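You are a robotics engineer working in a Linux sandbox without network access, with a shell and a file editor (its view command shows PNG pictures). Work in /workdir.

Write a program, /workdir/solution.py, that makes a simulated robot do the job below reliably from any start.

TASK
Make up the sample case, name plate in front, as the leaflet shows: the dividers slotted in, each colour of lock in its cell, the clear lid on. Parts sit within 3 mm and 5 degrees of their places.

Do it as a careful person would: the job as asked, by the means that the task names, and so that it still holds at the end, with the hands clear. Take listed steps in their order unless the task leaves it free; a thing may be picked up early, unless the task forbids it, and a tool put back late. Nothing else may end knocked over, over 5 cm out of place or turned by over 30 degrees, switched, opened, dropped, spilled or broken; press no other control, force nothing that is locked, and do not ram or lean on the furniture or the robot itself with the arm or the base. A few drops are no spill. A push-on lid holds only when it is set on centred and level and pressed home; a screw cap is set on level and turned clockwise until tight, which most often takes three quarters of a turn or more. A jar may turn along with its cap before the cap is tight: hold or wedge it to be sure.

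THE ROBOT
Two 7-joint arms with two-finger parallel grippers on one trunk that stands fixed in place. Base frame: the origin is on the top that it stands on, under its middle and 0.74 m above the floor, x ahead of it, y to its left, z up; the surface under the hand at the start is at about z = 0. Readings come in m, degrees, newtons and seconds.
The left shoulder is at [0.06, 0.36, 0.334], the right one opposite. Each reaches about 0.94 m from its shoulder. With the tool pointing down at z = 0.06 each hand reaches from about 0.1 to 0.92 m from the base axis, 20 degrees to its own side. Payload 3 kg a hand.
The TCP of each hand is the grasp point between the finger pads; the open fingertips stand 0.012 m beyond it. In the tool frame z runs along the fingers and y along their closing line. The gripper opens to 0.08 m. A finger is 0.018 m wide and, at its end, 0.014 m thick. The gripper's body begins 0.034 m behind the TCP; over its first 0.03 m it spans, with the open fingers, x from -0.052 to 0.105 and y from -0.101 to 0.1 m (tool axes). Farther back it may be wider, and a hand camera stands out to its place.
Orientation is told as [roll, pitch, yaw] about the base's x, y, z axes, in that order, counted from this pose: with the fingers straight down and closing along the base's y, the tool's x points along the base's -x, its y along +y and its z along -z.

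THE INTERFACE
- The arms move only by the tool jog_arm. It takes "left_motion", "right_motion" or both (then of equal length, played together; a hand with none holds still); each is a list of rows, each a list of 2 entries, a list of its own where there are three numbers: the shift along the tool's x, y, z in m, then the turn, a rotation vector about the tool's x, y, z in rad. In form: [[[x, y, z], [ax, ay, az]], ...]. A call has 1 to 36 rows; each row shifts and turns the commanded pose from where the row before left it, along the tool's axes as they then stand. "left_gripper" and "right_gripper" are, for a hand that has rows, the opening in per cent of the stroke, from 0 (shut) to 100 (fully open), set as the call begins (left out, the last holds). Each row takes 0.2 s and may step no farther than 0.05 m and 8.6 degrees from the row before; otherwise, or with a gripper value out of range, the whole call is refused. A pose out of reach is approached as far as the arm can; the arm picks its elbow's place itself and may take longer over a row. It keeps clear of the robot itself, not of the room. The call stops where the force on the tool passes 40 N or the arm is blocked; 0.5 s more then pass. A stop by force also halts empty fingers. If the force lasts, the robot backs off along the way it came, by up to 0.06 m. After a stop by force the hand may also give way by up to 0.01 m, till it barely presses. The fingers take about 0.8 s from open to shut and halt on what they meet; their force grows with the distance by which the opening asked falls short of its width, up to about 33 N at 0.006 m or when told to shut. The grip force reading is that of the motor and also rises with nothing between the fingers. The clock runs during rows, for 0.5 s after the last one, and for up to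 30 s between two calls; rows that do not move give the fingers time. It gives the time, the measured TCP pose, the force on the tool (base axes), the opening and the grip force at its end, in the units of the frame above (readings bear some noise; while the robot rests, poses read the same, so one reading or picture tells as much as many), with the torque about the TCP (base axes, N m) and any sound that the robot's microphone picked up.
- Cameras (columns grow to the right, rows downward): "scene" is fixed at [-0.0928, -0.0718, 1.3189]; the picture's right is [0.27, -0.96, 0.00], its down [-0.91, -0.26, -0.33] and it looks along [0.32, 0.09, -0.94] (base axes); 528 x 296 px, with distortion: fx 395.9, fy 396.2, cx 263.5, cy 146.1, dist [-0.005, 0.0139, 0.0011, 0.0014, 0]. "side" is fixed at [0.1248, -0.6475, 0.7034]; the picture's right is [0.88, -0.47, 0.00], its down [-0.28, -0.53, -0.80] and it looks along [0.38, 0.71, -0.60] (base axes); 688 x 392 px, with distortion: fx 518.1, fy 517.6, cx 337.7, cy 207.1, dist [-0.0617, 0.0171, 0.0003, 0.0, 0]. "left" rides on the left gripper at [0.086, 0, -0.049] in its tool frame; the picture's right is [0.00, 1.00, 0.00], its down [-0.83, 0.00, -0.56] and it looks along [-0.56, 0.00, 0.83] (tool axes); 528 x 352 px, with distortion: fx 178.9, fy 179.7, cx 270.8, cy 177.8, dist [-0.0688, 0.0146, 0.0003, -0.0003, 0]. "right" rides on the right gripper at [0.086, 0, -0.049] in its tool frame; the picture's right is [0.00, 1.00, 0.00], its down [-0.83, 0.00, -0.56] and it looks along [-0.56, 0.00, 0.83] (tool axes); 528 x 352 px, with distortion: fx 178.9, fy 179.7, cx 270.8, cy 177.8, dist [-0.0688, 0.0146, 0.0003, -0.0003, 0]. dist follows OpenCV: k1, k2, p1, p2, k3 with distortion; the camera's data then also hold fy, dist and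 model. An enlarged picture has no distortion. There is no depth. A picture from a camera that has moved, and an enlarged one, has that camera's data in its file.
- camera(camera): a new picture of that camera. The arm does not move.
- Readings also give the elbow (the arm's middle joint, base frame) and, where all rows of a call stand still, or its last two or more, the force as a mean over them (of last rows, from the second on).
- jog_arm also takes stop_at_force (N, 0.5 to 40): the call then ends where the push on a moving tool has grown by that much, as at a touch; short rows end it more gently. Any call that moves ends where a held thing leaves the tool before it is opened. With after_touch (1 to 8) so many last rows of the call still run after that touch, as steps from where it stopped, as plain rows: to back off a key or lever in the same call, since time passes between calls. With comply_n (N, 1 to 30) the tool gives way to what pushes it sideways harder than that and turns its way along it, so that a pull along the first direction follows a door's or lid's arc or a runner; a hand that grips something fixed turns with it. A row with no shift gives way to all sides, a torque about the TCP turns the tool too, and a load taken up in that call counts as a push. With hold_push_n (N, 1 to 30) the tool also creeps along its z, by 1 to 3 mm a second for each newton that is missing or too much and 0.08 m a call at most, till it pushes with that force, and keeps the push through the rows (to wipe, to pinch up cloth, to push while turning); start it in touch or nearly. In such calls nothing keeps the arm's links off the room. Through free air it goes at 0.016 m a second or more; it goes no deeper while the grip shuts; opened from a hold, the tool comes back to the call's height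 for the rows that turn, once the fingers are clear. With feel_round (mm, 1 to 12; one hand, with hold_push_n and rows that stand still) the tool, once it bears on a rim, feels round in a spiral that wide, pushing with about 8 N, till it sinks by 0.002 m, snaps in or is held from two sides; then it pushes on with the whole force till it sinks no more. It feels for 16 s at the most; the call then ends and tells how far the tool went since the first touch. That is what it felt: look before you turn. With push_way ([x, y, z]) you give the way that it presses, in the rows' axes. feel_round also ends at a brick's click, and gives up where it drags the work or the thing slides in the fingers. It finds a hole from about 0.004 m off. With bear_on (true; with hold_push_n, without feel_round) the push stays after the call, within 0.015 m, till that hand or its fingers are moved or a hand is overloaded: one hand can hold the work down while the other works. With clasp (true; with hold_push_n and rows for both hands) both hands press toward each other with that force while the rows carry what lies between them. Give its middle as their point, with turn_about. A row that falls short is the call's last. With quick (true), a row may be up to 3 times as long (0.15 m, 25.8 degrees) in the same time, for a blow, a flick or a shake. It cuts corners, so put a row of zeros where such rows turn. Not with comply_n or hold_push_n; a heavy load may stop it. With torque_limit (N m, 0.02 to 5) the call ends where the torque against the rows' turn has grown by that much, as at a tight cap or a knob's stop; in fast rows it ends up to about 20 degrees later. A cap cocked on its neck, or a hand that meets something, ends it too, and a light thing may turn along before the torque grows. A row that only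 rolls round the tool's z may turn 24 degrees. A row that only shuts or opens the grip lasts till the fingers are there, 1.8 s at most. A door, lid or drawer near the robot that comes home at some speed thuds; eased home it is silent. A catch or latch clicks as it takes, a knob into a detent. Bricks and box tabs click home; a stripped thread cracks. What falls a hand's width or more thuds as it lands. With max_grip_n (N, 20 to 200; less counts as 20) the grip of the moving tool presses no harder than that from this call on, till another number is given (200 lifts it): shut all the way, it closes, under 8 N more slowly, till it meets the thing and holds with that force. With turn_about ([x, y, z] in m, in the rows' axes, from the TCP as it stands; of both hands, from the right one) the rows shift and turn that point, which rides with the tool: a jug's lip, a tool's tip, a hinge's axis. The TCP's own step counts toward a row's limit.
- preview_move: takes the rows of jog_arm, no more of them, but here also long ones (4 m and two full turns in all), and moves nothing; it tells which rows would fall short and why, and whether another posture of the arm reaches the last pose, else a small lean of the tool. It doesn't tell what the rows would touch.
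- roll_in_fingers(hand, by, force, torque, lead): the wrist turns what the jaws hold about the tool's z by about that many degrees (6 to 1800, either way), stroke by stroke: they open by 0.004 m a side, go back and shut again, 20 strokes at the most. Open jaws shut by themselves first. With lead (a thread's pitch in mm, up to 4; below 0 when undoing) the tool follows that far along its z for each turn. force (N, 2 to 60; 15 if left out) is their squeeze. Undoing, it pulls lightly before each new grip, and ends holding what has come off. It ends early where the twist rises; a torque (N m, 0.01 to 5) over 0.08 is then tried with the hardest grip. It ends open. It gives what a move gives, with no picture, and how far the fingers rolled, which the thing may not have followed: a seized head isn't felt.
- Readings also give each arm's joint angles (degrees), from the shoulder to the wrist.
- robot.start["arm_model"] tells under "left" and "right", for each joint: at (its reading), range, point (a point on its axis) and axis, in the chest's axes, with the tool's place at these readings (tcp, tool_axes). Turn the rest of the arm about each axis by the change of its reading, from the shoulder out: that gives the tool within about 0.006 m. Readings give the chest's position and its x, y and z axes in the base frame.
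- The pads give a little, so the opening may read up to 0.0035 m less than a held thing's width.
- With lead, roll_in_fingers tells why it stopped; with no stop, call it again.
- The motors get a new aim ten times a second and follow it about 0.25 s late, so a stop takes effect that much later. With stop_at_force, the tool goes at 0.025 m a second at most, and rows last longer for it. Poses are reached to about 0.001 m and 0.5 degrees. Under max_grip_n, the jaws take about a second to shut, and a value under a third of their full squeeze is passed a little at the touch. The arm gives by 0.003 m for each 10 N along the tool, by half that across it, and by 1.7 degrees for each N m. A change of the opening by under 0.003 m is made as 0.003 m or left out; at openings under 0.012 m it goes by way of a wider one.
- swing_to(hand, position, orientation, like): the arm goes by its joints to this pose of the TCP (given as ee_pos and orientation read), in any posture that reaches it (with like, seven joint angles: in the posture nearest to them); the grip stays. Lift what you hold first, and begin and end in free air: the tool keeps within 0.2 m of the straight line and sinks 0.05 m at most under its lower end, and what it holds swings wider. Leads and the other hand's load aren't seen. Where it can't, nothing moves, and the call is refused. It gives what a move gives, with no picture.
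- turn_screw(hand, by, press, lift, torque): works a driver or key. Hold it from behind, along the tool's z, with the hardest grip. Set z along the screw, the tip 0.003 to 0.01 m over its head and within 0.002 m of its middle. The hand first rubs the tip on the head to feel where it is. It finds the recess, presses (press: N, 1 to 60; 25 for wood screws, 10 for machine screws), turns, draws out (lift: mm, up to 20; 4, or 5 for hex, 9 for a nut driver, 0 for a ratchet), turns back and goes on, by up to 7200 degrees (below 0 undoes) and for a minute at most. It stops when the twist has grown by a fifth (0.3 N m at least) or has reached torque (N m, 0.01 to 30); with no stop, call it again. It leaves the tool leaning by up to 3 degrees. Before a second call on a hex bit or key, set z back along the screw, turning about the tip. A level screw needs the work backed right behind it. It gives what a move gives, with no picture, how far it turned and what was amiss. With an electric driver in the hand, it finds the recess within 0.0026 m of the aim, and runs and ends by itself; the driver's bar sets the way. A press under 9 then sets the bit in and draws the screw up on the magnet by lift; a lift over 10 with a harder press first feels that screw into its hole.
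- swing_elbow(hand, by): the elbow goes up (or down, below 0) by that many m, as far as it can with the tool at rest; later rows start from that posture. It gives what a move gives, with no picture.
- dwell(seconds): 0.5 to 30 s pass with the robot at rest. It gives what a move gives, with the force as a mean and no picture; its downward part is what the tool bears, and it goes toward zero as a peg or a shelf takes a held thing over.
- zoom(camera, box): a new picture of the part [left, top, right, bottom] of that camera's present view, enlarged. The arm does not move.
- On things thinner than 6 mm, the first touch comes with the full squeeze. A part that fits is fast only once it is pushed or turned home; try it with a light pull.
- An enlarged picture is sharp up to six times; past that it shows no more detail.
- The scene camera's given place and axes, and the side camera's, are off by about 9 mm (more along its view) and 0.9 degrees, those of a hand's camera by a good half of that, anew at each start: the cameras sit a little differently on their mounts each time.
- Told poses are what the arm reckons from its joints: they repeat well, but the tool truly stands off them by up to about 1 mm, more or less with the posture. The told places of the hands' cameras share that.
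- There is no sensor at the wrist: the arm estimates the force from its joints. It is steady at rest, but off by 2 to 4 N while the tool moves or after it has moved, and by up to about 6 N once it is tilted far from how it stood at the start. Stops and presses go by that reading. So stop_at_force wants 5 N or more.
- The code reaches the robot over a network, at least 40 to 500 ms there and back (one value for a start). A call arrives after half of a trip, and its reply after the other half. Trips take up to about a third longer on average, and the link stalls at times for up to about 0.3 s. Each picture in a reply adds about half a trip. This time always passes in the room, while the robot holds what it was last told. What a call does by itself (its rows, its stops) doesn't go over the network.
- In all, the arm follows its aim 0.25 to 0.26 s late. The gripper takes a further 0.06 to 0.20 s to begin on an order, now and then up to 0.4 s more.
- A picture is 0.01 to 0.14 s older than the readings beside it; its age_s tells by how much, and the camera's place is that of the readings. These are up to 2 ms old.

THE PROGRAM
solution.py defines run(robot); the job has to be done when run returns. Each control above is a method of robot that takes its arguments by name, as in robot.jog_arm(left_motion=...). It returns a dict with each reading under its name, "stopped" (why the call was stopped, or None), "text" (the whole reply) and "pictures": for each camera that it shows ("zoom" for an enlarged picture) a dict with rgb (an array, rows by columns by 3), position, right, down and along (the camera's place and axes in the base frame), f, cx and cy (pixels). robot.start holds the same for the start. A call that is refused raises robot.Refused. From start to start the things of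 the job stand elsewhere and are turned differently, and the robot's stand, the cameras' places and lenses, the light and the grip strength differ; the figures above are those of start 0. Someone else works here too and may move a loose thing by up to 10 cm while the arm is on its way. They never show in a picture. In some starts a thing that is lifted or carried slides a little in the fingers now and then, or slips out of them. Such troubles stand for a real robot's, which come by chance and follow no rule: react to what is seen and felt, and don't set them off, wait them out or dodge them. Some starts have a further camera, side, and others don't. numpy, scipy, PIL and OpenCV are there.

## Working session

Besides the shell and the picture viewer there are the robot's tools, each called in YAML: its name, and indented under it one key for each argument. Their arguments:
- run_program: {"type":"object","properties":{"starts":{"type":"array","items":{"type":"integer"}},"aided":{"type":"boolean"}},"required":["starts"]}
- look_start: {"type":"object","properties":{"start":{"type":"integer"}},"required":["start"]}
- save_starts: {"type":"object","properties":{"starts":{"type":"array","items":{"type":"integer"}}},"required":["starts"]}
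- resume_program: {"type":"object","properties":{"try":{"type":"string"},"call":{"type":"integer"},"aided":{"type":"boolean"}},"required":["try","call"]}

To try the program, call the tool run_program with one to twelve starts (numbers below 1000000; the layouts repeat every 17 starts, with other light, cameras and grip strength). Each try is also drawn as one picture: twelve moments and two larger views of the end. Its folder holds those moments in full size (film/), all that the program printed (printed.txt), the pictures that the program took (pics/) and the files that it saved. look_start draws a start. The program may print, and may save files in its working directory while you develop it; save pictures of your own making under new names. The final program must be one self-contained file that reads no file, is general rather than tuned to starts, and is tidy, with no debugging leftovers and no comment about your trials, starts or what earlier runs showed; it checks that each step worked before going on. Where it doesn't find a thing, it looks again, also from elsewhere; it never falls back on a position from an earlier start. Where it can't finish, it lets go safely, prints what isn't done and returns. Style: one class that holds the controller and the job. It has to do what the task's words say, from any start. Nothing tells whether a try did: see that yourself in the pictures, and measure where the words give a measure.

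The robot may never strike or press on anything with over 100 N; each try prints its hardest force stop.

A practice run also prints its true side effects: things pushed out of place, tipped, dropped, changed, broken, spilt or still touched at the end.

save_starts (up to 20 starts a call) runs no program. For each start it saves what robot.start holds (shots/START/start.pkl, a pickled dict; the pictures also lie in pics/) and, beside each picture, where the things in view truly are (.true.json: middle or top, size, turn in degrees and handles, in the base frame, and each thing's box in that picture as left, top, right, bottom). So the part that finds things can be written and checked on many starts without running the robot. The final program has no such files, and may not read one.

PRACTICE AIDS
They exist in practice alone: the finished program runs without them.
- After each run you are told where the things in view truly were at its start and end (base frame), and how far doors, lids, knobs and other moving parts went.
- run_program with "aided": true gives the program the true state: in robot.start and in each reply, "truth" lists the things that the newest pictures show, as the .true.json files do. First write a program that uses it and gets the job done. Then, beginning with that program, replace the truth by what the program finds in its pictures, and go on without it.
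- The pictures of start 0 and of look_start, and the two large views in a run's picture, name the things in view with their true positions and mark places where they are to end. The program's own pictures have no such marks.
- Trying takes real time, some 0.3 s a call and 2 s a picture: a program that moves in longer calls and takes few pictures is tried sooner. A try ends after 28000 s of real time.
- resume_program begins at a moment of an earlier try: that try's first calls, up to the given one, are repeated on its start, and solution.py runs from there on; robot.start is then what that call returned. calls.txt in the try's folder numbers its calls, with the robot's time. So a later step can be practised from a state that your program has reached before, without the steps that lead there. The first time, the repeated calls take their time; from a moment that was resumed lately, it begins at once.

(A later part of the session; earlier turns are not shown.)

```bash
cd /workdir && sed -n 1,400p src/job.py
```

```text
# ---------------------------------------------------------------- places in the case

def cell(index):
    return frame(ROW_OFFSET * (1 if index < 4 else -1), SLOT_PITCH * (1.5 - index % 4), FLOOR)


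def seat(index):
    """Half the length and the pose of a divider: the long one, then the short ones."""
    if index == 0:
        return LONG, frame(0, 0, FLOOR, 90)
    return SHORT, frame(0, SLOT_PITCH * (2 - index), FLOOR)


def lock_holds():
    return [frame(-0.0035, 0, FINGERTIP + 0.0055, yaw) for yaw in (0, 180)]


def divider_box(half):
    return [[(-half, -STRIP, 0), (half, STRIP, STRIP_TOP)]]


def facing_like(pose, other):
    """Of the two ways round of a symmetric thing, the one nearer to the other pose."""
    return pose if pose[:3, 0] @ other[:3, 0] >= 0 else pose @ frame(yaw=180)


def patch(pose, half, z=0.0):
    return place(pose, [(x * half[0], y * half[1], z) for x in (1, -1) for y in (1, -1)])


def gap(pose, boxes, points):
    """The least distance from boxes at that pose to the points; below 0 within them."""
    local, boxes = place(inv(pose), points)[:, None], np.asarray(boxes)
    outside = np.maximum(boxes[:, 0] - local, local - boxes[:, 1])
    return np.min(outside.max(2), initial=1.0)


class SampleCaseJob:
    """The controller of both arms, and the job. A step that fails raises RuntimeError."""

    def __init__(self, robot):
        self.robot = robot
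        self.state = dict(robot.start)
        self.hand = "right"
        self.aim = {hand: self.pose(hand) for hand in SIDE}
        self.mount, self.white, self.balked = {}, {}, []
        self.load = None
        self.case = self.case_home = self.lid = self.rack = self.leaflet = None
        self.locks = {}
        self.slotted = set()

    # ------------------------------------------------------------ moving

    def pose(self, hand=None):
        hand = hand or self.hand
        roll, pitch, yaw = self.state[f"{hand}_orientation"]
        return frame(*self.state[f"{hand}_ee_pos"], yaw, pitch, roll)

    def opening(self):
        return self.state[f"{self.hand}_opening"]

    def follow(self, poses, opening=None, rest=0, **options):
        """Leads the hand through the poses; tells whether nothing stopped it."""
        hand, poses = self.hand, poses + poses[-1:] * rest
        if opening is not None:
            options[f"{hand}_gripper"] = float(opening / STROKE * 100)
        for first in range(0, len(poses), 36):
            rows = []
            for pose in poses[first:first + 36]:
                step, self.aim[hand] = inv(self.aim[hand]) @ pose, pose
                turn = Rotation.from_matrix(step[:3, :3]).as_rotvec()
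                rows.append([(step[:3, 3] * TO_TOOL).tolist(), (turn * TO_TOOL).tolist()])
            self.state.update(self.robot.jog_arm(**{f"{hand}_motion": rows}, **options))
            if self.state["stopped"]:
                self.state.update(self.robot.dwell(seconds=1.0), stopped=self.state["stopped"])
                self.aim[hand] = self.pose()
                break
        if self.load and self.opening() < self.load.least:
            self.load = None
            raise RuntimeError("it slipped out of the fingers")
        return not self.state["stopped"]

    def move(self, target, step=0.02, **options):
        return self.follow(straight(self.aim[self.hand], target, step), **options)

    def feel(self, target, force=8.0, step=0.003):
        """Moves gently until a touch; tells how far above the target the hand ends.

        The force is only an estimate, so an early touch counts when it comes again.
        """
        height = np.inf
        for _ in range(4):
            self.move(target, step, stop_at_force=force)
            before, height = height, self.pose()[2, 3] - target[2, 3]
            if height < 0.0035 or before - height < 0.0015:
                break
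        return height

    def fingers(self, opening):
        self.follow([self.aim[self.hand]], opening, rest=4)

    def cruise(self):
        return self.load.cruise if self.load else CRUISE

    def rise(self):
        aim = self.aim[self.hand]
        if aim[2, 3] < self.cruise() - 0.001:
            self.move(raised(aim, self.cruise() - aim[2, 3]), 0.008)

    def arrive(self, target, tolerance=0.0004):
        """Takes out what is left between the hand and the target after a move."""
        for _ in range(3):
            distance, angle = apart(self.pose(), target)
            if distance < tolerance and angle < 750 * tolerance:
                return
            self.aim[self.hand] = self.pose()
            self.move(target, 0.01, rest=2)
        distance, angle = apart(self.pose(), target)
        if distance > 0.004 or angle > 2.5:
            self.aim[self.hand] = self.pose()
            self.balked.append((self.hand, target))
            raise RuntimeError(f"the {self.hand} hand does not get there")

    def travel(self, target, opening=None):
        """Up, across clear of the shoulder and the leaflets, and down to the target."""
        hand, start = self.hand, self.aim[self.hand]
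        stations = []
        if norm((target - start)[:2, 3]) > 0.015 or apart(start, target)[1] > 10:
            a, b = polar(hand, start), polar(hand, target)
            a[2], b[2] = max(a[2], self.cruise()), max(b[2], self.cruise())
            count = int(max(apart(start, target)[0] / (0.025 if self.load else 0.035),
                            abs(b - a)[[1, 3, 4, 5]].sum() / 7.5)) + 2
            line = np.linspace(start[:2, 3], target[:2, 3], count)
            course = np.linspace(a, b, count)
            upright = np.sin(np.linspace(0, np.pi, count)) * abs(b - a)[3] / 90
            course[:, 4:] *= np.maximum(1 - upright, 0)[:, None]
            for spot, (widest, _, *rest) in zip(line, course):
                radius, bearing = polar(hand, frame(*spot))[:2]
                station = from_polar(hand, max(radius, min(widest, 0.42)), bearing, *rest)
                while self.leaflet_gap(station) < 0.015:
                    station = frame(-0.004 * (station[2, 3] > 0.1), 0, 0.003) @ station
                stations.append(station)
        stations = [start] + stations + [target]
        poses = [pose for a, b in zip(stations, stations[1:])
                 for pose in straight(a, b, 0.012 if a is start or b is target else 0.045)]
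        if not self.follow(poses, opening, rest=3):
            self.balked.append((hand, target))
            raise RuntimeError(f"the {hand} hand was stopped: {self.state['stopped']}")
        self.arrive(target, 0.0025)

    def leaflet_gap(self, pose):
        """How far a hand at that pose, with what it holds, stays in front of the leaflets."""
        if self.leaflet is None:
            return 1.0
        points = np.vstack([HAND_OUTLINE, self.load.outline]) if self.load else HAND_OUTLINE
        x, _, z = place(inv(self.leaflet) @ pose, points).T
        return np.min(np.minimum(LEAFLET_SLOPE * z, LEAFLET_DEPTH) - x)

    def strain(self, hand, pose):
        """Zero where the hand is at ease; grows toward its limits and the robot's own body."""
        palm, wrist = pose @ frame(z=0.1), pose @ frame(z=0.21)
        radii = polar(hand, palm)[0], polar(hand, wrist)[0]
        twist = abs(polar(hand, pose)[3] - WRIST_MIDDLE)
        points, other = place(pose, HAND_OUTLINE)[:, :2], SHOULDER * [1, -SIDE[hand]]
        excess = [0.32 - min(radii), max(radii) - 0.8, (twist - 140) / 600,
                  0.05 - points[:, 0].min(), 0.15 - wrist[0, 3],
                  0.085 - norm(points - other, axis=1).min(), 0.185 - norm(wrist[:2, 3] - other)]
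        excess += [0.03 for which, where in self.balked
                   if which == hand and near(pose, where, 0.03, 18)]
        return np.maximum(excess, 0).sum()

    def choose(self, options, poses_of=lambda pose: [pose]):
        """Takes the hand, and gives the option, that suit best; earlier options win a tie."""
        def cost(choice):
            hand, rank = choice
            strain = max(self.strain(hand, pose) for pose in poses_of(options[rank]))
            return strain + 0.004 * (hand != self.hand) + 0.002 * rank / len(options)

        hands = [self.hand] if self.load or self.hand not in self.mount else list(self.mount)
        hand, rank = min(itertools.product(hands, range(len(options))), key=cost)
        self.use(hand)
        return options[rank]

    def use(self, hand):
        if hand != self.hand:
            self.park()
            self.hand = hand

    def park(self):
        self.rise()
        self.travel(from_polar(self.hand, 0.42, 25 * SIDE[self.hand], 0.34, 0, 0, 0))

    # ------------------------------------------------------------ holding

    def grasp(self, grip, width, outline, cruise=CRUISE):
        """Goes down to the grip and shuts on a thing of that width and outline."""
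        above = raised(grip, self.aim[self.hand][2, 3] - grip[2, 3] - 0.006)
        self.move(above, 0.004, rest=1)
        self.arrive(above, 0.0006)
        if self.feel(grip, step=0.004) > 0.0025:
            raise RuntimeError("the fingers met something on the way down")
        self.fingers(0.0)
        least = max(0.0009, width - 0.005)
        if not least < self.opening() < width + 0.003:
            raise RuntimeError("the fingers did not get hold of it")
        self.load = SimpleNamespace(width=width, least=least, origin=self.pose(), cruise=cruise,
                                    outline=place(inv(grip), outline))

    def release(self, play=0.006):
        width, self.load = self.load.width, None
        self.fingers(width + play)
        self.rise()

    def let_go(self):
        """Sets what is held down where it was taken, or else below, and lifts the hand."""
        try:
            if self.load and self.load.origin is not None:
                self.rise()
                self.travel(raised(self.load.origin, 0.025))
                self.arrive(raised(self.load.origin, 0.014))
                self.feel(self.load.origin)
        except RuntimeError:
            if self.load:
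                self.feel(level(self.pose(), self.load.origin[2, 3]))
        if self.load or (self.opening() > 0.0009 and self.pose()[2, 3] < HOVER - 0.003):
            self.load = None
            self.fingers(min(STROKE, self.opening() + 0.006))
        self.rise()

    def slide(self, touch, end, depth):
        """Leads a thing along under shut fingertips; tells whether they got down onto it."""
        self.travel(raised(touch, 0.028), 0.0)
        self.arrive(raised(touch, 0.024), 0.0005)
        down = self.feel(raised(touch, 0.002)) < 0.002
        if down:
            self.move(raised(touch, -depth), 0.0015)
            self.move(raised(end, -depth), 0.003, stop_at_force=20, rest=2)
        self.rise()
        return down

    # ------------------------------------------------------------ looking

    def look(self, points):
        """An enlarged picture of the points by the hand's camera, with the table's grey as 1."""
        hand, mount = self.hand, self.mount.get(self.hand, CAMERA)
        lens = self.robot.start["pictures"][hand]
        size = np.array(lens["rgb"].shape[1::-1], float)
        pixels = np.clip(project(SimpleNamespace(eye=self.pose() @ mount, f=lens["f"], centre=(
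            lens["cx"], lens["cy"])), points), 0, size)
        extent = size * np.clip((np.ptp(pixels, axis=0) / size).max(), 1 / 6, 1)
        corner = np.clip((pixels.min(0) + pixels.max(0) - extent) / 2, 0, size - extent)
        box = np.r_[corner, np.minimum(corner + extent, size)].tolist()
        picture = self.robot.zoom(camera=hand, box=box)["pictures"]["zoom"]
        rgb = np.asarray(picture["rgb"], np.float32)
        rgb = rgb / self.white.setdefault(hand, table_colour(rgb))
        _, saturation, value = hsv(rgb)
        grey = (saturation < 0.1) & (value > 0.5)
        if grey.mean() > 0.08:
            rgb = rgb / np.median(rgb[grey], 0)
        pose = self.pose()
        axes = np.transpose([picture[name] for name in ("right", "down", "along")])
        pose[:3, :3] = Rotation.from_matrix(axes @ CAMERA[:3, :3].T).as_matrix()
        return SimpleNamespace(rgb=rgb, hand=pose, eye=pose @ mount, f=picture["f"],
                               centre=np.array([picture["cx"], picture["cy"]]),
                               screens=[(pose, hand_boxes(self.opening()))])

    def look_down(self, pose, height, half, subject=None):
        """A picture straight down from above the pose, of a patch round it or the subject."""
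        above = [level(pose, height) @ frame(yaw=yaw, pitch=34.25) @ frame(*-CAMERA[:3, 3])
                 for yaw in (0, 180, 90, -90)]
        self.travel(self.choose([p for p in above if self.leaflet_gap(p) > 0.015]
                                or [max(above, key=self.leaflet_gap)]), 0.0)
        view = self.look(patch(level(pose) if subject is None else subject, half))
        view.area = pose[:2, 3], half[0]
        return view

    def search(self, name, find, last, height=0.26, half=(0.15, 0.2)):
        """Looks where the thing was last seen, then from elsewhere, till find gives it."""
        spots = [(frame(*spot), 0.42, (0.28, 0.36)) for spot in LOOKOUTS]
        if last is not None:
            spots.sort(key=lambda spot: apart(spot[0], last)[0])
            spots = [(last, height, half), (level(last), 0.3, (0.2, 0.26))] + spots
        for spot, height, half in spots:
            found = find(self.look_down(spot, height, half))
            if found is not None:
                return found
        raise RuntimeError(f"the {name} is nowhere to be seen")

    def see_case(self, view):
        pose, share = find_case(view, 0 if self.hand in self.mount else 0.014)
        if share < 0.5:
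            return None
        self.case = facing_like(level(pose), frame() if self.case is None else self.case)
        return self.case

    def refit_case(self, view):
        """Measures the case anew near its known place; tells whether it still stands there."""
        pose, share = fit_case(view, self.case, on_table(0.008, 3))
        if share < 0.45:
            return False
        before, self.case = self.case, level(pose)
        return apart(before, self.case)[0] < 0.005

    def case_screens(self, dividers):
        return [(self.case, case_walls())] + [(self.case @ goal, divider_box(half))
                                              for half, goal in map(seat, dividers)]

    def inspect(self, picture):
        """A picture, by the given means, in which the case has just been measured."""
        for _ in range(4):
            view = picture()
            if self.refit_case(view):
                return view
            self.search("case", self.see_case, self.case, 0.32, (0.22, 0.28))
        raise RuntimeError("the case cannot be measured")

    def top_view(self, spot=np.eye(4), height=0.24):
        half = np.add(CASE, 0.03)
        return self.inspect(lambda: self.look_down(self.case @ spot, height, half, self.case))

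    def slanted_view(self, yaws, back, margin):
        self.travel(self.choose([self.case @ frame(yaw=yaw) @ frame(-back, 0, 0.135)
                                 for yaw in yaws]), STROKE)
        return self.look(patch(self.case, np.add(CASE, margin), 0.03))

    def calibrate(self):
        """Finds from three sides of the case how the hand's camera sits, and the name plate."""
        self.search("case", self.see_case, self.case, 0.32, (0.22, 0.28))
        self.case = facing_like(self.case, frame())
        if self.case_home is None:
            self.case_home = self.case
        views, poses = [], []
        for yaws in ((0, 35, -35), (90, -90, 125, -125), (180, 145, -145)):
            stands = [self.case @ frame(yaw=yaw) @ frame(-back, 0, 0.14)
                      for yaw in yaws for back in (0.04, 0.02, 0.0)]
            self.travel(self.choose(stands), STROKE)
            views.append(self.look(patch(self.case, np.add(CASE, 0.035), 0.03)))
            pose, share = fit_case(views[-1], self.case, [0.03, 0.03, 0.016, 0, 0, 2],
                                   [0, 0, 0, 2, 2, 0])
            if share < 0.5:
                raise RuntimeError("the case is not where it was")
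            poses.append(pose)
        mount, case, misfit = solve_mount(views, poses)
        if misfit > 1.2:
            raise RuntimeError("the views of the case do not agree")
        plates = [max(plate_seen(view, pose @ frame(yaw=yaw)) for view, pose in zip(views, poses))
                  for yaw in (0, 180)]
        self.mount[self.hand] = mount
        self.case = case @ frame(yaw=180 * (plates[1] > max(plates[0], 0.2)))

    def calibrate_hand(self, hand):
        self.use(hand)
        self.calibrate()

    def survey(self):
        """Finds the leaflets, and notes where the parts lie."""
        views = [self.look_down(frame(*spot), 0.42, (0.3, 0.36)) for spot in LOOKOUTS[:2]]
        self.leaflet = find_leaflet(*views)
        if self.leaflet is None:
            self.leaflet = self.search("leaflet", find_leaflet, None)
        self.see_rack(LONG, *views)
        self.see_lid(*views)
        for colour in PLAN:
            self.see_lock(colour, *views)

    def bare_table(self, view):
        """The view with the case and the leaflets left out."""
        case = [[(-CASE[0] - 0.002, -CASE[1] - 0.002, 0), (*np.add(CASE, 0.002), CASE_TOP)]]
        screens = [(self.case, case), (self.leaflet, [[(0.04, -2, 0), (2, 2, 0.03)]])]
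        return SimpleNamespace(**{**vars(view), "screens": view.screens + screens})

    def see_rack(self, half, *views):
        """The rack's dividers, if one of that half length is among them."""
        found, merit = best_of(find_rack(self.bare_table(view)) for view in views)
        if not merit or half not in [size for size, _ in found[1]]:
            return None
        self.rack = facing_like(found[0], frame())
        return found[1]

    def see_lid(self, *views):
        pose, share = best_of(map(find_lid, views))
        if share < 0.55:
            return None
        self.lid = pose
        return pose

    def see_lock(self, colour, *views):
        pose, merit = best_of(find_lock(self.bare_table(view), colour) for view in views)
        if merit < (0.6 if colour == "black" else 0.47):
            return None
        self.locks[colour] = pose
        return views[0]

    # ------------------------------------------------------------ the case

    def case_goal(self):
        """Where the case should go to face the front with room round it; None if it does."""
        spot, yaw = self.case[:2, 3], yaw_of(self.case)
        if norm(spot) > 0.2 and abs(yaw) < 32:
```

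```bash
cd /workdir && sed -n 400,760p src/job.py; cat src/dev.py; cat off.py; cat res.sh build.sh lg.sh
```

```text
        if norm(spot) > 0.2 and abs(yaw) < 32:
            return None
        home = self.case_home[:2, 3] * max(1.0, 0.23 / norm(self.case_home[:2, 3]))
        while norm(spot) < 0.22:
            spot = spot + 0.1 * (home - spot)
        return frame(*spot, yaw=yaw if abs(yaw) < 32 else 0)

    def set_case(self):
        """Turns and slides the case by its walls, a stretch at a time."""
        for _ in range(8):
            if self.case_goal() is None:
                return
            self.top_view()
            goal = self.case_goal()
            if goal is None:
                return
            path = straight(self.case, goal, 0.004)
            path = path[:int(np.ceil(len(path) / (apart(self.case, goal)[1] // 65 + 1)))]
            walls = [frame(side * (CASE[0] - 0.005), SLOT_PITCH / 2, CASE_TOP, yaw + 90)
                     for side in (1, -1) for yaw in (0, 180)]
            walls += [frame(ROW_OFFSET, side * (CASE[1] - 0.005), CASE_TOP, yaw)
                      for side in (1, -1) for yaw in (0, 180)]
            hold = self.choose(walls, lambda wall: [path[k] @ wall for k in (0, len(path) // 2, -1)])
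            self.travel(raised(self.case @ hold, 0.03), 0.022)
            self.grasp(self.case @ hold, 0.010, patch(self.case, CASE))
            self.load.origin = None
            self.follow([pose @ hold for pose in path], stop_at_force=20)
            self.release(0.008)
            self.case = level(self.pose() @ inv(hold))
        raise RuntimeError("the case does not go where it should")

    def hover_at_case(self, hover):
        """Brings the loaded hand to that pose in the case's frame, wherever the case is now."""
        for _ in range(5):
            if self.case_goal() is not None:
                raise RuntimeError("the case has been moved out of the way")
            self.travel(self.case @ hover)
            if self.refit_case(self.look(patch(self.case, np.add(CASE, 0.01), 0.03))):
                return
            for ahead, height in ((0.03, 0.13), (-0.03, 0.18), (0.08, 0.26)):
                self.travel(level(self.case @ hover, height) @ frame(ahead))
                view = self.look(patch(self.case, (0.25, 0.25)))
                view.area = self.case[:2, 3], 0.14
                if self.see_case(view) is not None:
                    break
        raise RuntimeError("the case cannot be measured")

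    # ------------------------------------------------------------ the dividers

    def take_divider(self, half, strip, hold):
        """Grips a standing divider; gives its pose in the hand."""
        self.travel(raised(strip @ hold, 0.032), 0.014)
        view = self.look(patch(strip, (half + 0.012, 0.02), STRIP_TOP))
        seen, share = fit_divider(view, half, strip, on_table(0.005, 3))
        if share < 0.45 or apart(seen, strip)[0] > 0.005:
            raise RuntimeError("the divider is not where it was")
        self.grasp(seen @ hold, 2 * STRIP, patch(seen, (half, STRIP)))
        x, _, z = (inv(self.pose()) @ seen)[:3, 3]
        return frame(x, 0, z)

    def draw_rack(self, dividers, distance):
        """Draws the rack away from the leaflets by its nearest divider."""
        half, strip = max(dividers, key=lambda divider: self.leaflet_gap(divider[1]))
        hold, pull = frame(z=STRIP_TOP - 0.003), frame(*-distance * self.leaflet[:3, 0])
        if self.leaflet_gap(strip @ hold) < 0.002:
            raise RuntimeError("the rack stands too near the leaflet")
        strip = self.choose([strip, strip @ frame(yaw=180)], lambda s: [s @ hold, pull @ s @ hold])
        self.take_divider(half, strip, hold)
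        self.load.origin = None
        self.move(pull @ self.aim[self.hand], 0.003, stop_at_force=14)
        self.release(0.009)
        self.rack = pull @ self.rack

    def fetch_divider(self, half, goal):
        """Lifts a divider from the rack; gives its pose in the hand and its way in the case."""
        hold = frame(0.0775 - half, 0, STRIP_TOP - 0.002)
        for _ in range(3):
            dividers = self.search("divider", partial(self.see_rack, half), self.rack,
                                   0.25, (0.1, 0.15))
            strip = max((pose for size, pose in dividers if size == half), key=self.leaflet_gap)
            ways = [(strip @ frame(yaw=a), goal @ frame(yaw=b)) for b in (0, 180) for a in (0, 180)]
            strip, way = self.choose(ways, lambda w: [w[0] @ hold, self.case @ w[1] @ hold])
            room = self.leaflet_gap(strip @ hold)
            if room > 0.005:
                held = self.take_divider(half, strip, hold)
                self.rise()
                return held, way
            self.draw_rack(dividers, 0.011 - room)
        raise RuntimeError("the rack does not come clear of the leaflet")

    def slot_divider(self, index):
        half, goal = seat(index)
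        if index not in self.slotted:
            held, goal = self.fetch_divider(half, goal)
            self.insert_divider(half, held, goal)
            self.slotted.add(index)
        self.check_divider(index)

    def insert_divider(self, half, held, goal):
        for _ in range(4):
            self.hover_at_case(level(goal @ inv(held), CRUISE))
            view = self.look(patch(self.pose() @ frame(-0.05), (0.042, 0.01)))
            seen, share = fit(view, divider_outline(half), view.hand @ held,
                              [0.012, 0.001, 0, 0, 0, 0], pale(view), [0, 0, 0, 0.3, 0, 0.5])
            if share > 0.6:
                held = level(inv(view.hand) @ seen, held[2, 3])
            target = self.case @ goal @ inv(held)
            self.move(raised(target, 0.035), 0.004, rest=1)
            self.arrive(raised(target, 0.035))
            if self.feel(raised(target, -0.002), 9.0) < 0.009:
                self.release()
                return
            self.rise()
        raise RuntimeError("the divider does not go into its slots")

    def check_divider(self, index):
        """Sees whether the divider sits on the floor, and presses down an end that does not."""
        half, goal = seat(index)
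        for _ in range(4):
            view = self.inspect(lambda: self.slanted_view((-45, 45, -135, 135), 0.03, 0.012))
            view.screens += self.case_screens(range(index))
            seen, share = fit(view, divider_outline(half), self.case @ goal,
                              [0.002, 0, 0.014, 0, 5, 0], pale(view))
            if share < 0.35:
                self.slotted.discard(index)
                raise RuntimeError("the divider is not in its slots")
            heights = place(inv(self.case @ goal) @ seen, [(-half, 0, 0), (half, 0, 0)])[:, 2]
            if heights.max() < 0.003:
                return
            top = frame((half - 0.025) * (2 * heights.argmax() - 1), 0, STRIP_TOP + FINGERTIP)
            press = self.choose([self.case @ goal @ top @ frame(yaw=yaw) for yaw in (0, 180)])
            self.travel(raised(press, 0.03), 0.0)
            height = self.feel(raised(press, -0.003), 14.0, 0.002) - 0.003
            self.rise()
            if abs(height) < 0.0015:
                return
        raise RuntimeError("the divider does not go down")

    # ------------------------------------------------------------ the locks

    def room_for_grip(self, lock, things):
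        """What the fingers and the hand have to spare at a lock, for both ways round."""
        return [min(gap(lock @ hold, hand_boxes(0.036), things),
                    self.leaflet_gap(lock @ hold) - 0.005) for hold in lock_holds()]

    def make_room(self, lock, things):
        """Slides and turns a lock on the table to where the fingers get round it."""
        body = [[(LOCK_X[0], -0.013, -1), (-LOCK_X[0], 0.013, 1)]]
        free = min(gap(lock, body, things), 0.003) - 0.0005
        x, y, z = place(lock, (LOCK_MIDDLE, 0, LOCK_TOP))
        shifts = [(0, 0)] + [frame(yaw=way)[:2, 0] * distance for way in range(0, 360, 30)
                             for distance in (0.008, 0.016, 0.026, 0.04)]
        manners = [(turn, frame(z=FINGERTIP)) for turn in range(-60, 61, 15)]
        manners += [(0, frame(-0.005, pitch=-14) @ frame(0.008, 0, FINGERTIP))]
        plans = []
        for (dx, dy), (turn, hand) in itertools.product(shifts, manners):
            touch, end = frame(x, y, z, -turn / 2) @ hand, frame(x + dx, y + dy, z, turn / 2) @ hand
            if min(self.leaflet_gap(touch), self.leaflet_gap(end)) > 0.003:
                goal = end @ inv(touch) @ lock
                shoves = any(gap(p, body, things) < free for p in straight(lock, goal, 0.01)[::-2])
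                room = min(max(self.room_for_grip(goal, things)), 0.005)
                effort = 0.03 * np.hypot(dx, dy) + 2e-5 * abs(turn) + 2e-4 * tilt_of(hand)
                plans.append((room - effort - 0.01 * shoves, touch, end))
        if not plans:
            raise RuntimeError("there is no room to take hold of the lock")
        _, touch, end = max(plans, key=lambda plan: plan[0])
        self.choose([touch], lambda _: [touch, end])
        return end @ inv(touch) @ lock if self.slide(touch, end, 0.0025) else lock

    def fetch_lock(self, colour, goal):
        """Lifts the lock from the table; gives its pose in the hand."""
        for tries_left in range(5, -1, -1):
            view = self.search(f"{colour} lock", partial(self.see_lock, colour),
                               frame(*self.locks[colour][:2, 3]) if colour in self.locks else None,
                               0.22, (0.085, 0.12))
            lock = self.locks[colour]
            if norm((view.eye - lock)[:2, 3]) > 0.02 and tries_left:
                continue
            things = np.vstack([things_round(view, lock),
                                place(self.case, rectangle(CASE, CASE_TOP)[:, :3])])
            rooms = self.room_for_grip(lock, things)
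            if max(rooms) > 0 or not tries_left:
                break
            self.locks[colour] = self.make_room(lock, things)
        holds = [hold for hold, room in zip(lock_holds(), rooms) if room >= min(0, max(rooms))]
        hold = self.choose(holds, lambda hold: [lock @ hold, self.case @ goal @ hold])
        if self.leaflet_gap(lock @ hold) < 0:
            raise RuntimeError("the lock lies too near the leaflet")
        self.travel(level(lock @ hold, HOVER), 0.036)
        seen, share = fit(self.look(patch(lock, (0.04, 0.03), 0.01)), lock_model, lock,
                          on_table(0.004, 5))
        if share < 0.42 or apart(seen, lock)[0] > 0.004:
            raise RuntimeError("the lock is not where it was")
        self.grasp(seen @ hold, 2 * LOCK_HALF_WIDTH.max(), patch(seen, (0.024, 0.014)))
        x, _, z = (inv(self.pose()) @ seen)[:3, 3]
        self.rise()
        return frame(x, 0, z, yaw_of(hold))

    def lay_lock(self, index):
        colour, goal = PLAN[index], cell(index) @ frame(-0.0006)
        if colour not in self.slotted:
            held = self.fetch_lock(colour, goal)
            self.hover_at_case(level(goal @ inv(held), CRUISE))
            view = self.look(patch(self.pose() @ held, (0.04, 0.03), 0.01))
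            seen, share = fit(view, lock_model, view.hand @ held, [0.009, 0, 0, 0, 0, 0],
                              loose=[0, 0.001, 0.002, 0, 4, 0])
            if share > 0.6:
                held[0, 3] = (inv(view.hand) @ seen)[0, 3]
            rest = LEDGE if index % 4 in (1, 2) else CASE_TOP + 0.001
            target = self.case @ level(goal @ inv(held), rest + FINGERTIP + 0.0005)
            self.move(raised(target, 0.006), 0.005, rest=1)
            self.arrive(raised(target, 0.006))
            self.feel(target, step=0.002)
            self.release(0.004)
            self.slotted.add(colour)
        self.centre_lock(index)

    def lock_in_cell(self, view, index):
        """The pose of a cell's lock, if it lies flat there."""
        view.screens[1:] = self.case_screens(range(4))
        seen, share = fit_lock_in_cell(view, self.case @ cell(index))
        return seen if share > 0.45 else None

    def centre_lock(self, index):
        """Nudges the lock until it lies flat and straight in the middle of its cell."""
        for count in range(7):
            self.top_view(cell(index), 0.21)
            goal = self.case @ cell(index)
            view = self.look(patch(goal, (0.04, 0.03), LOCK_TOP))
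            middle = colour_in_cell(view, goal, PLAN[index])
            if middle is None:
                self.slotted.discard(PLAN[index])
                raise RuntimeError("the lock is not in its cell")
            lock = self.lock_in_cell(view, index)
            if lock is not None and near(lock, goal, *((0.0014, 2) if count < 3 else (0.002, 3.2))):
                return
            if lock is None or not self.nudge(lock, goal, 0.0018 + 0.0003 * count):
                self.tip_in(index, middle)
        raise RuntimeError("the lock does not stay in the middle of its cell")

    def nudge(self, lock, goal, depth):
        aside = (inv(goal) @ lock @ frame(LOCK_MIDDLE))[1, 3]
        spot = frame(LOCK_MIDDLE, -aside / 2, LOCK_TOP + FINGERTIP)
        spot = self.choose([spot, spot @ frame(yaw=180)], lambda spot: [goal @ spot])
        return self.slide(lock @ spot, goal @ spot, depth)

    def tip_in(self, index, middle):
        """Brushes a lock off the wall or divider that it leans on, and presses it down."""
        lean = middle[:2] - [2 * LOCK_MIDDLE, 0]
        side = np.sign(lean) * (abs(lean) == abs(lean).max())
        start, end = cell(index) @ frame(*side * 0.052), cell(index) @ frame(*side * 0.029)
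        height = FINGERTIP + 0.0015 + (CASE_TOP if any(abs(start[:2, 3]) > (0.05, 0.06)) else LEDGE)
        turn = self.choose([frame(), frame(yaw=180)], lambda turn: [self.case @ start @ turn])
        start, end = (self.case @ level(pose, height) @ turn for pose in (start, end))
        self.travel(raised(start, 0.015), 0.0)
        if self.feel(start) < 0.002:
            self.move(end, 0.002, stop_at_force=10)
        self.rise()
        press = self.case @ cell(index) @ frame(LOCK_MIDDLE, 0, LOCK_TOP + FINGERTIP) @ turn
        self.slide(press, press, 0.0)

    def check_locks(self):
        view = self.top_view()
        seen = [(self.lock_in_cell(view, index), self.case @ cell(index)) for index in range(8)]
        for index, (lock, goal) in enumerate(seen):
            if lock is None or not near(lock, goal, 0.002, 3):
                self.lay_lock(index)

    # ------------------------------------------------------------ the lid

    def close_lid(self):
        lid = None if "lid" not in self.slotted else self.lid_on_case()
        if lid is None:
            lid = self.search("lid", self.see_lid, self.lid)
        for _ in range(3):
            self.put_lid(lid)
            lid = self.lid_on_case()
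            if lid is None:
                raise RuntimeError("the lid is not on the case")
            if near(lid, self.case @ frame(z=LEDGE), 0.0017, 2):
                return
        raise RuntimeError("the lid does not sit in the middle")

    def lid_on_case(self):
        view = self.top_view()
        lid, share = fit_lid(view, self.case @ frame(z=LEDGE), on_table(0.01, 4))
        return lid if share > 0.45 else None

    def draw_lid(self, lid):
        """Draws the lid a little toward the middle of the table, by a corner."""
        way = np.subtract(LOOKOUTS[2], lid[:2, 3])
        touch = self.choose([frame(*corner, yaw) for yaw in range(-90, 181, 45) for corner in
                             patch(lid, np.subtract(LID, 0.025), LID_TOP + FINGERTIP)])
        self.slide(touch, frame(*0.02 * way / norm(way)) @ touch, 0.003)

    def put_lid(self, lid):
        ways = [(frame(0, 0, KNOB_TOP - low, yaw, lean), frame(z=LEDGE, yaw=turn))
                for lean, low in ((0, 0.005), (20, 0.003), (33, 0.002))
                for yaw in (0, 180, 30, -30, 150, -150, 60, -60, 120, -120, 90, -90)
                for turn in (0, 180)]
        ways = [way for way in ways if self.leaflet_gap(lid @ way[0]) > 0.005] or ways
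        hold, goal = self.choose(ways, lambda way: [lid @ way[0], self.case @ way[1] @ way[0]])
        if self.strain(self.hand, lid @ hold) > 0.008:
            self.draw_lid(lid)
            raise RuntimeError("the lid's knob was out of reach")
        self.travel(raised(lid @ hold, 0.045), 0.04)
        seen, share = fit_lid(self.look(patch(lid, np.add(LID, 0.01))), lid, on_table(0.005, 2))
        if share < 0.35 or apart(seen, lid)[0] > 0.005:
            raise RuntimeError("the lid is not where it was")
        self.grasp(seen @ hold, 0.022, patch(seen, LID), CRUISE + 0.025)
        held = inv(self.pose()) @ seen
        self.rise()
        for _ in range(3):
            self.hover_at_case(level(goal @ inv(held), self.cruise()))
            view = self.look(patch(self.pose() @ held, np.add(LID, 0.01)))
            seen, share = best_of(fit_lid(view, view.hand @ frame(pitch=pitch) @ held,
                                          [0.005, 0.003, 0.004, 0, 0, 4], [0, 0, 0, 3, 3, 0])
                                  for pitch in range(-24, 25, 4))
            if share > 0.48:
                held = inv(view.hand) @ seen
            target = self.case @ goal @ inv(held)
            self.move(raised(target, 0.011), 0.005, rest=1)
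            self.arrive(raised(target, 0.011))
            if self.feel(raised(target, -0.003), 10.0, 0.002) < 0.006:
                self.release(0.012)
                self.slotted.add("lid")
                return
            self.rise()
        raise RuntimeError("the lid does not go down onto the case")

    # ------------------------------------------------------------ the job

    def attempt(self, name, step, *arguments):
        for _ in range(8):
            try:
                if self.leaflet is not None:
                    self.set_case()
                step(*arguments)
                return True
            except (RuntimeError, self.robot.Refused) as trouble:
                print(f"{name}: {trouble}")
                self.let_go()
        return False

    def run(self):
        steps = [(f"set up the {hand} camera", self.calibrate_hand, hand)
                 for hand in ("left", "right")]
        steps += [("look over the table", self.survey)]
        steps += [(f"slot in divider {index + 1}", self.slot_divider, index) for index in range(4)]
        steps += [(f"lay in the {colour} lock", self.lay_lock, index)
                  for index, colour in enumerate(PLAN)]
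        steps += [("check the locks", self.check_locks), ("put the lid on", self.close_lid)]
        while steps and self.attempt(*steps[0]):
            steps.pop(0)
        self.park()
        print("Not done: " + ", ".join(step[0] for step in steps) if steps else "The case is made up.")


def run(robot):
    SampleCaseJob(robot).run()


# ---- development hooks (not part of the final program)
import pickle as _pk, sys as _sys, traceback as _tb
_L = open("dev.txt", "w"); _V = []; _T = {}; _J = []
np.set_printoptions(precision=1, suppress=True, linewidth=200)
def _log(*a): print(f"[{len(_V)-1} t{_J[0].state['clock']:.0f}]", *a, file=_L, flush=True)
def _dif(a, b):
    d = inv(a) @ b; return np.r_[d[:3, 3] * 1000, Rotation.from_matrix(d[:3, :3]).as_rotvec(degrees=True)]
def _who():
    f = _sys._getframe(2); n = []
    while f:
        if 'self' in f.f_locals and isinstance(f.f_locals['self'], SampleCaseJob) and not f.f_code.co_name.startswith(('<', '_')): n.append(f.f_code.co_name)
        f = f.f_back
    return '<'.join(n[:3])
class _R:
    def __init__(s, r): s.r = r; s.truth = None
    def __getattr__(s, k): return getattr(s.r, k)
    def zoom(s, **k):
        o = s.r.zoom(**k); s.truth = o.get('truth'); s.raw = o['pictures']['zoom']['rgb']; return o
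    def jog_arm(s, **k):
        o = s.r.jog_arm(**k)
        if o['stopped']: _log('STOP', _who(), o['stopped'][:110], o[_J[0].hand + '_ee_pos'], o[_J[0].hand + '_contact_force'], o[_J[0].hand + '_opening'])
        for key in o:
            if 'sound' in key and o[key]: _log('SOUND', o[key])
        return o
def _wrap(name, after):
    f = getattr(SampleCaseJob, name)
    def _g(self, *a, **k):
        r = f(self, *a, **k); after(self, r, *a); return r
    setattr(SampleCaseJob, name, _g)
def _look(self, v, *a):
    d = dict(vars(v)); rgb = d.pop('rgb'); d['gain'] = rgb.mean((0, 1), dtype=float) / np.mean(self.robot.raw, (0, 1)); d.update(tag=_who(), side=self.hand, truth=self.robot.truth, case=self.case, screens=list(v.screens), fits=[]); _V.append(d)
    _pk.dump(_V, open('views.pkl', 'wb'))
_wrap('look', _look)
_wrap('feel', lambda s, r, *a: _log('feel', _who(), f'{r*1000:.1f}', _dif(a[0], s.pose()), s.state[s.hand + '_contact_force']))
_wrap('grasp', lambda s, r, *a: _log('grasp', s.hand, _dif(a[0], s.pose()), s.opening(), s.state[s.hand + '_joint angles']))
_wrap('slide', lambda s, r, *a: _log('slide', _dif(a[0], a[1])))
_wrap('calibrate', lambda s, r, *a: _log('mount', s.hand, _dif(CAMERA, s.mount[s.hand]), _dif(frame(), s.case)))
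_wrap('attempt', lambda s, r, *a: _log('STEP', a[0], r))
_wrap('let_go', lambda s, r, *a: _log('TROUBLE', str(_sys.exc_info()[1])[:60], s.hand, (_dif(frame(), s.balked[-1][1]), _dif(s.balked[-1][1], s.pose()), s.state[s.hand + '_joint angles']) if 'hand' in str(_sys.exc_info()[1]) else ''))
_fit = fit
def fit(view, model, pose, spread, shade=None, loose=0):
    p, q = _fit(view, model, pose, spread, shade, loose); w = _who()
    if not w.startswith(('see_', 'lock_in_cell')) and model is not case_outline:
        e = ''; key = {case_model: 'sample case', lid_model: 'case lid', lock_model: 'sample lock'}.get(model, 'g divider|t divider')
        c = place(p, (0, 0, {case_model: .019, lid_model: .0115, lock_model: .009}.get(model, .012)))
        T = [t for t in _V[-1]['truth'] or [] if any(k in t['name'] for k in key.split('|'))]
        if T:
            t = min(T, key=lambda t: norm(t['centre'] - c)); e = f"err {(c - t['centre']) * 1000} {wrap(yaw_of(p) - t['yaw'], 90):.1f} tilt {t['tilt']}"
        _log('fit', w, key[-7:], _dif(pose, p), f'{q:.2f}', e); _V[-1]['fits'].append((key, pose, p, q, drawn(view, model, p)[1]))
    return p, q
_flic = fit_lock_in_cell
def fit_lock_in_cell(view, cell):
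    p, q = _flic(view, cell); c = place(p, (0, 0, .009)); e = ''; T = [t for t in _V[-1]['truth'] or [] if 'sample lock' in t['name']]
    if T: t = min(T, key=lambda t: norm(t['centre'] - c)); e = f"{t['name'][:3]} err {(c - t['centre']) * 1000} {wrap(yaw_of(p) - t['yaw'] - 90):.1f} tilt {t['tilt']}"
    _log('cell', _dif(cell, p)[[0, 1, 5]], f'{q:.2f}', e); _V[-1]['fits'].append(('sample lock', cell, p, q, drawn(view, lock_model, p)[1])); return p, q
def _finder(name, show):
    f = globals()[name]
    def g(*a, **k):
        r = f(*a, **k); _log(name, show(r, *a)); return r
    globals()[name] = g
_xy = lambda p: None if p is None else _dif(frame(), p)[[0, 1, 5]]
_finder('find_case', lambda r, *a: f'{_xy(r[0])} {r[1]:.2f}'); _finder('find_lid', lambda r, *a: f'{_xy(r[0])} {r[1]:.2f}')
_finder('find_rack', lambda r, *a: f'{r[0] and _xy(r[0][0])} {r[1]:.2f}'); _finder('find_leaflet', lambda r, *a: _xy(r))
_finder('find_lock', lambda r, *a: f'{a[1]} {_xy(r[0])} {r[1]:.2f}'); _finder('colour_in_cell', lambda r, *a: r is not None and r[:2] * 1000); _finder('solve_mount', lambda r, *a: round(r[2], 2))
def run(robot):
    j = SampleCaseJob(_R(robot)); _J.append(j)
    if '_ONLY' in globals():
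        import re as _re
        if 'left' not in robot.start.get('pictures', {}): j.robot.start = dict(robot.start, pictures={h: robot.camera(camera=h)['pictures'][h] for h in SIDE})
        j.state.update(robot.dwell(seconds=.5)); j.aim = {h: j.pose(h) for h in SIDE}
        _a = j.attempt; j.slotted |= _DONE; j.attempt = lambda n, *a: _a(n, *a) if _re.search('camera|table|' + _ONLY, n) else True
    try: j.run()
    finally: _pk.dump(_V, open('views.pkl', 'wb'))
    if j.robot.truth:
        T = j.robot.truth; c = [t for t in T if t['name'] == 'sample case']
        if c:
            C = frame(*c[0]['centre'][:2], 0, c[0]['yaw'] + 90) @ frame(.0005); o = []
            for t in T:
                p = inv(C) @ frame(*t['centre'], t['yaw'] + 90); n = t['name']
                if 'sample lock' in n: G = [cell(PLAN.index(n.split()[0])) @ frame(z=.009)]
                elif n.endswith('divider'): G = [seat(k)[1] @ frame(z=.012, yaw=90) for k in range(4)]
                elif 'case lid' in n: G = [frame(z=LEDGE + .0115)]
                else: continue
                d = min((_dif(g, p if 'lock' in n else facing_like(p, g)) for g in G), key=norm); o.append((n[:3], round(norm(d[:3]), 1), round(abs(d[5])), t['tilt']))
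            print(len(o), 'worst mm', max(k[1] for k in o), 'deg', max(k[2] for k in o), 'tilt', max(k[3] for k in o)); _log('END', [tuple(map(str, k)) for k in o])
import pickle,glob,time,os
from mont import mont
for f in ('head','const','geom','vision','find'):
    if os.path.exists(f'src/{f}.py'): exec(compile(open(f'src/{f}.py').read(),f,'exec'))
np.set_printoptions(precision=2,suppress=True,linewidth=200)
def tpose(t,z=0):
    if 'divider' in t['name'] and 'holder' not in t['name']: return frame(*t['centre'][:2],t['centre'][2]-.012,t['yaw'])
    return frame(*t['centre'][:2],z,t['yaw']+90)
def load11(s):
    run=f'runs/011_start{s}';L=pickle.load(open(run+'/log.pkl','rb'));F=sorted(glob.glob(run+'/pics/*zoom.png'));V=[];T={};W={}
    for l,f in zip(L,F):
        p=l['pic'];h=l['hand'];rgb=cv2.imread(f)[:,:,::-1].astype(np.float32)
        W.setdefault(h,table_colour(rgb))
        H=np.eye(4);H[:3,:3]=Rotation.from_matrix(np.array([p['right'],p['down'],p['along']]).T@CAMERA[:3,:3].T).as_matrix();H[:3,3]=l['state'][h+'_ee_pos']
        V.append(SimpleNamespace(rgb=rgb/W[h],raw=rgb,hand=H,eye=H@CAMERA,f=p['f'],centre=np.array([p['cx'],p['cy']]),screens=[(H,hand_boxes(l['state'][h+'_opening']))],tag=l['tag'],side=h))
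        for t in l['truth']: T.setdefault(t['name'],t)
    if os.path.exists(run+'/mount.pkl'):
        M=pickle.load(open(run+'/mount.pkl','rb'))
        for v in V: v.eye=v.hand@M[v.side]
    return V,T
S11=(17,19,21,24,27,30,31,33)
def show(view,*mp):
    im=np.clip(view.rgb[:,:,::-1]*150,0,255).astype(np.uint8).copy()
    for m,p in mp:
        for q in drawn(view,m,p)[1]: cv2.circle(im,tuple(np.round(q).astype(int)),0,(0,255,0))
    return im
def dif(a,b):
    d=inv(a)@b; return np.r_[d[:3,3]*1000,Rotation.from_matrix(d[:3,:3]).as_rotvec(degrees=True)]
def load(run):
    if not run.startswith('runs/'): run=glob.glob('runs/'+run)[0]
    L=pickle.load(open(run+'/views.pkl','rb'));F=sorted(glob.glob(run+'/pics/*zoom.png'),key=lambda f:int(os.path.basename(f).split('_')[0]));V=[]
    for l,f in zip(L,F[-len(L):]):
        v=SimpleNamespace(**l);v.rgb=np.float32(cv2.imread(f)[:,:,::-1]*l['gain']);v.file=f;V.append(v)
    return V
def shown(v):
    M={'sample case':case_model,'case lid':lid_model,'sample lock':lock_model}
    im=show(v);[cv2.circle(im,tuple(np.round(q).astype(int)),0,(0,255,0)) for f in v.fits for q in f[4]];cv2.putText(im,os.path.basename(v.file)[:4]+v.tag[:40],(2,12),0,.4,(0,0,255));return im
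if __name__=='__main__':
    import sys
    ims=[]
    for a in sys.argv[1:]:
        if 'start' in a: V=load(a)
        else: ims.append(shown(V[int(a)]))
    mont(ims,min(3,len(ims)),'v/a.png')
#!/bin/sh
# res.sh 'regex of steps' 'python set of parts already placed'
cd /workdir && ./build.sh dev.py && echo "_ONLY='$1'; _DONE=set(${2:-[]})" >> solution.py
#!/bin/sh
cd /workdir/src && cat head.py const.py geom.py vision.py find.py job.py $1 > ../solution.py && cd .. && python3 -m py_compile solution.py && wc -l solution.py
#!/bin/sh
# lg.sh run pattern
grep -E "${2:-.}" /workdir/runs/$1/dev.txt | sed -E 's/  +/ /g; s/\[ /[/g; s/ \]/]/g; s/(<[a-z_]+)<[a-z_]+/\1/; s/-0\.( |\])/0\1/g; s/([0-9])\.( |\])/\1\2/g; s/.workdir.runs.//; s/.dev.txt//' | cut -c1-${3:-170}
```

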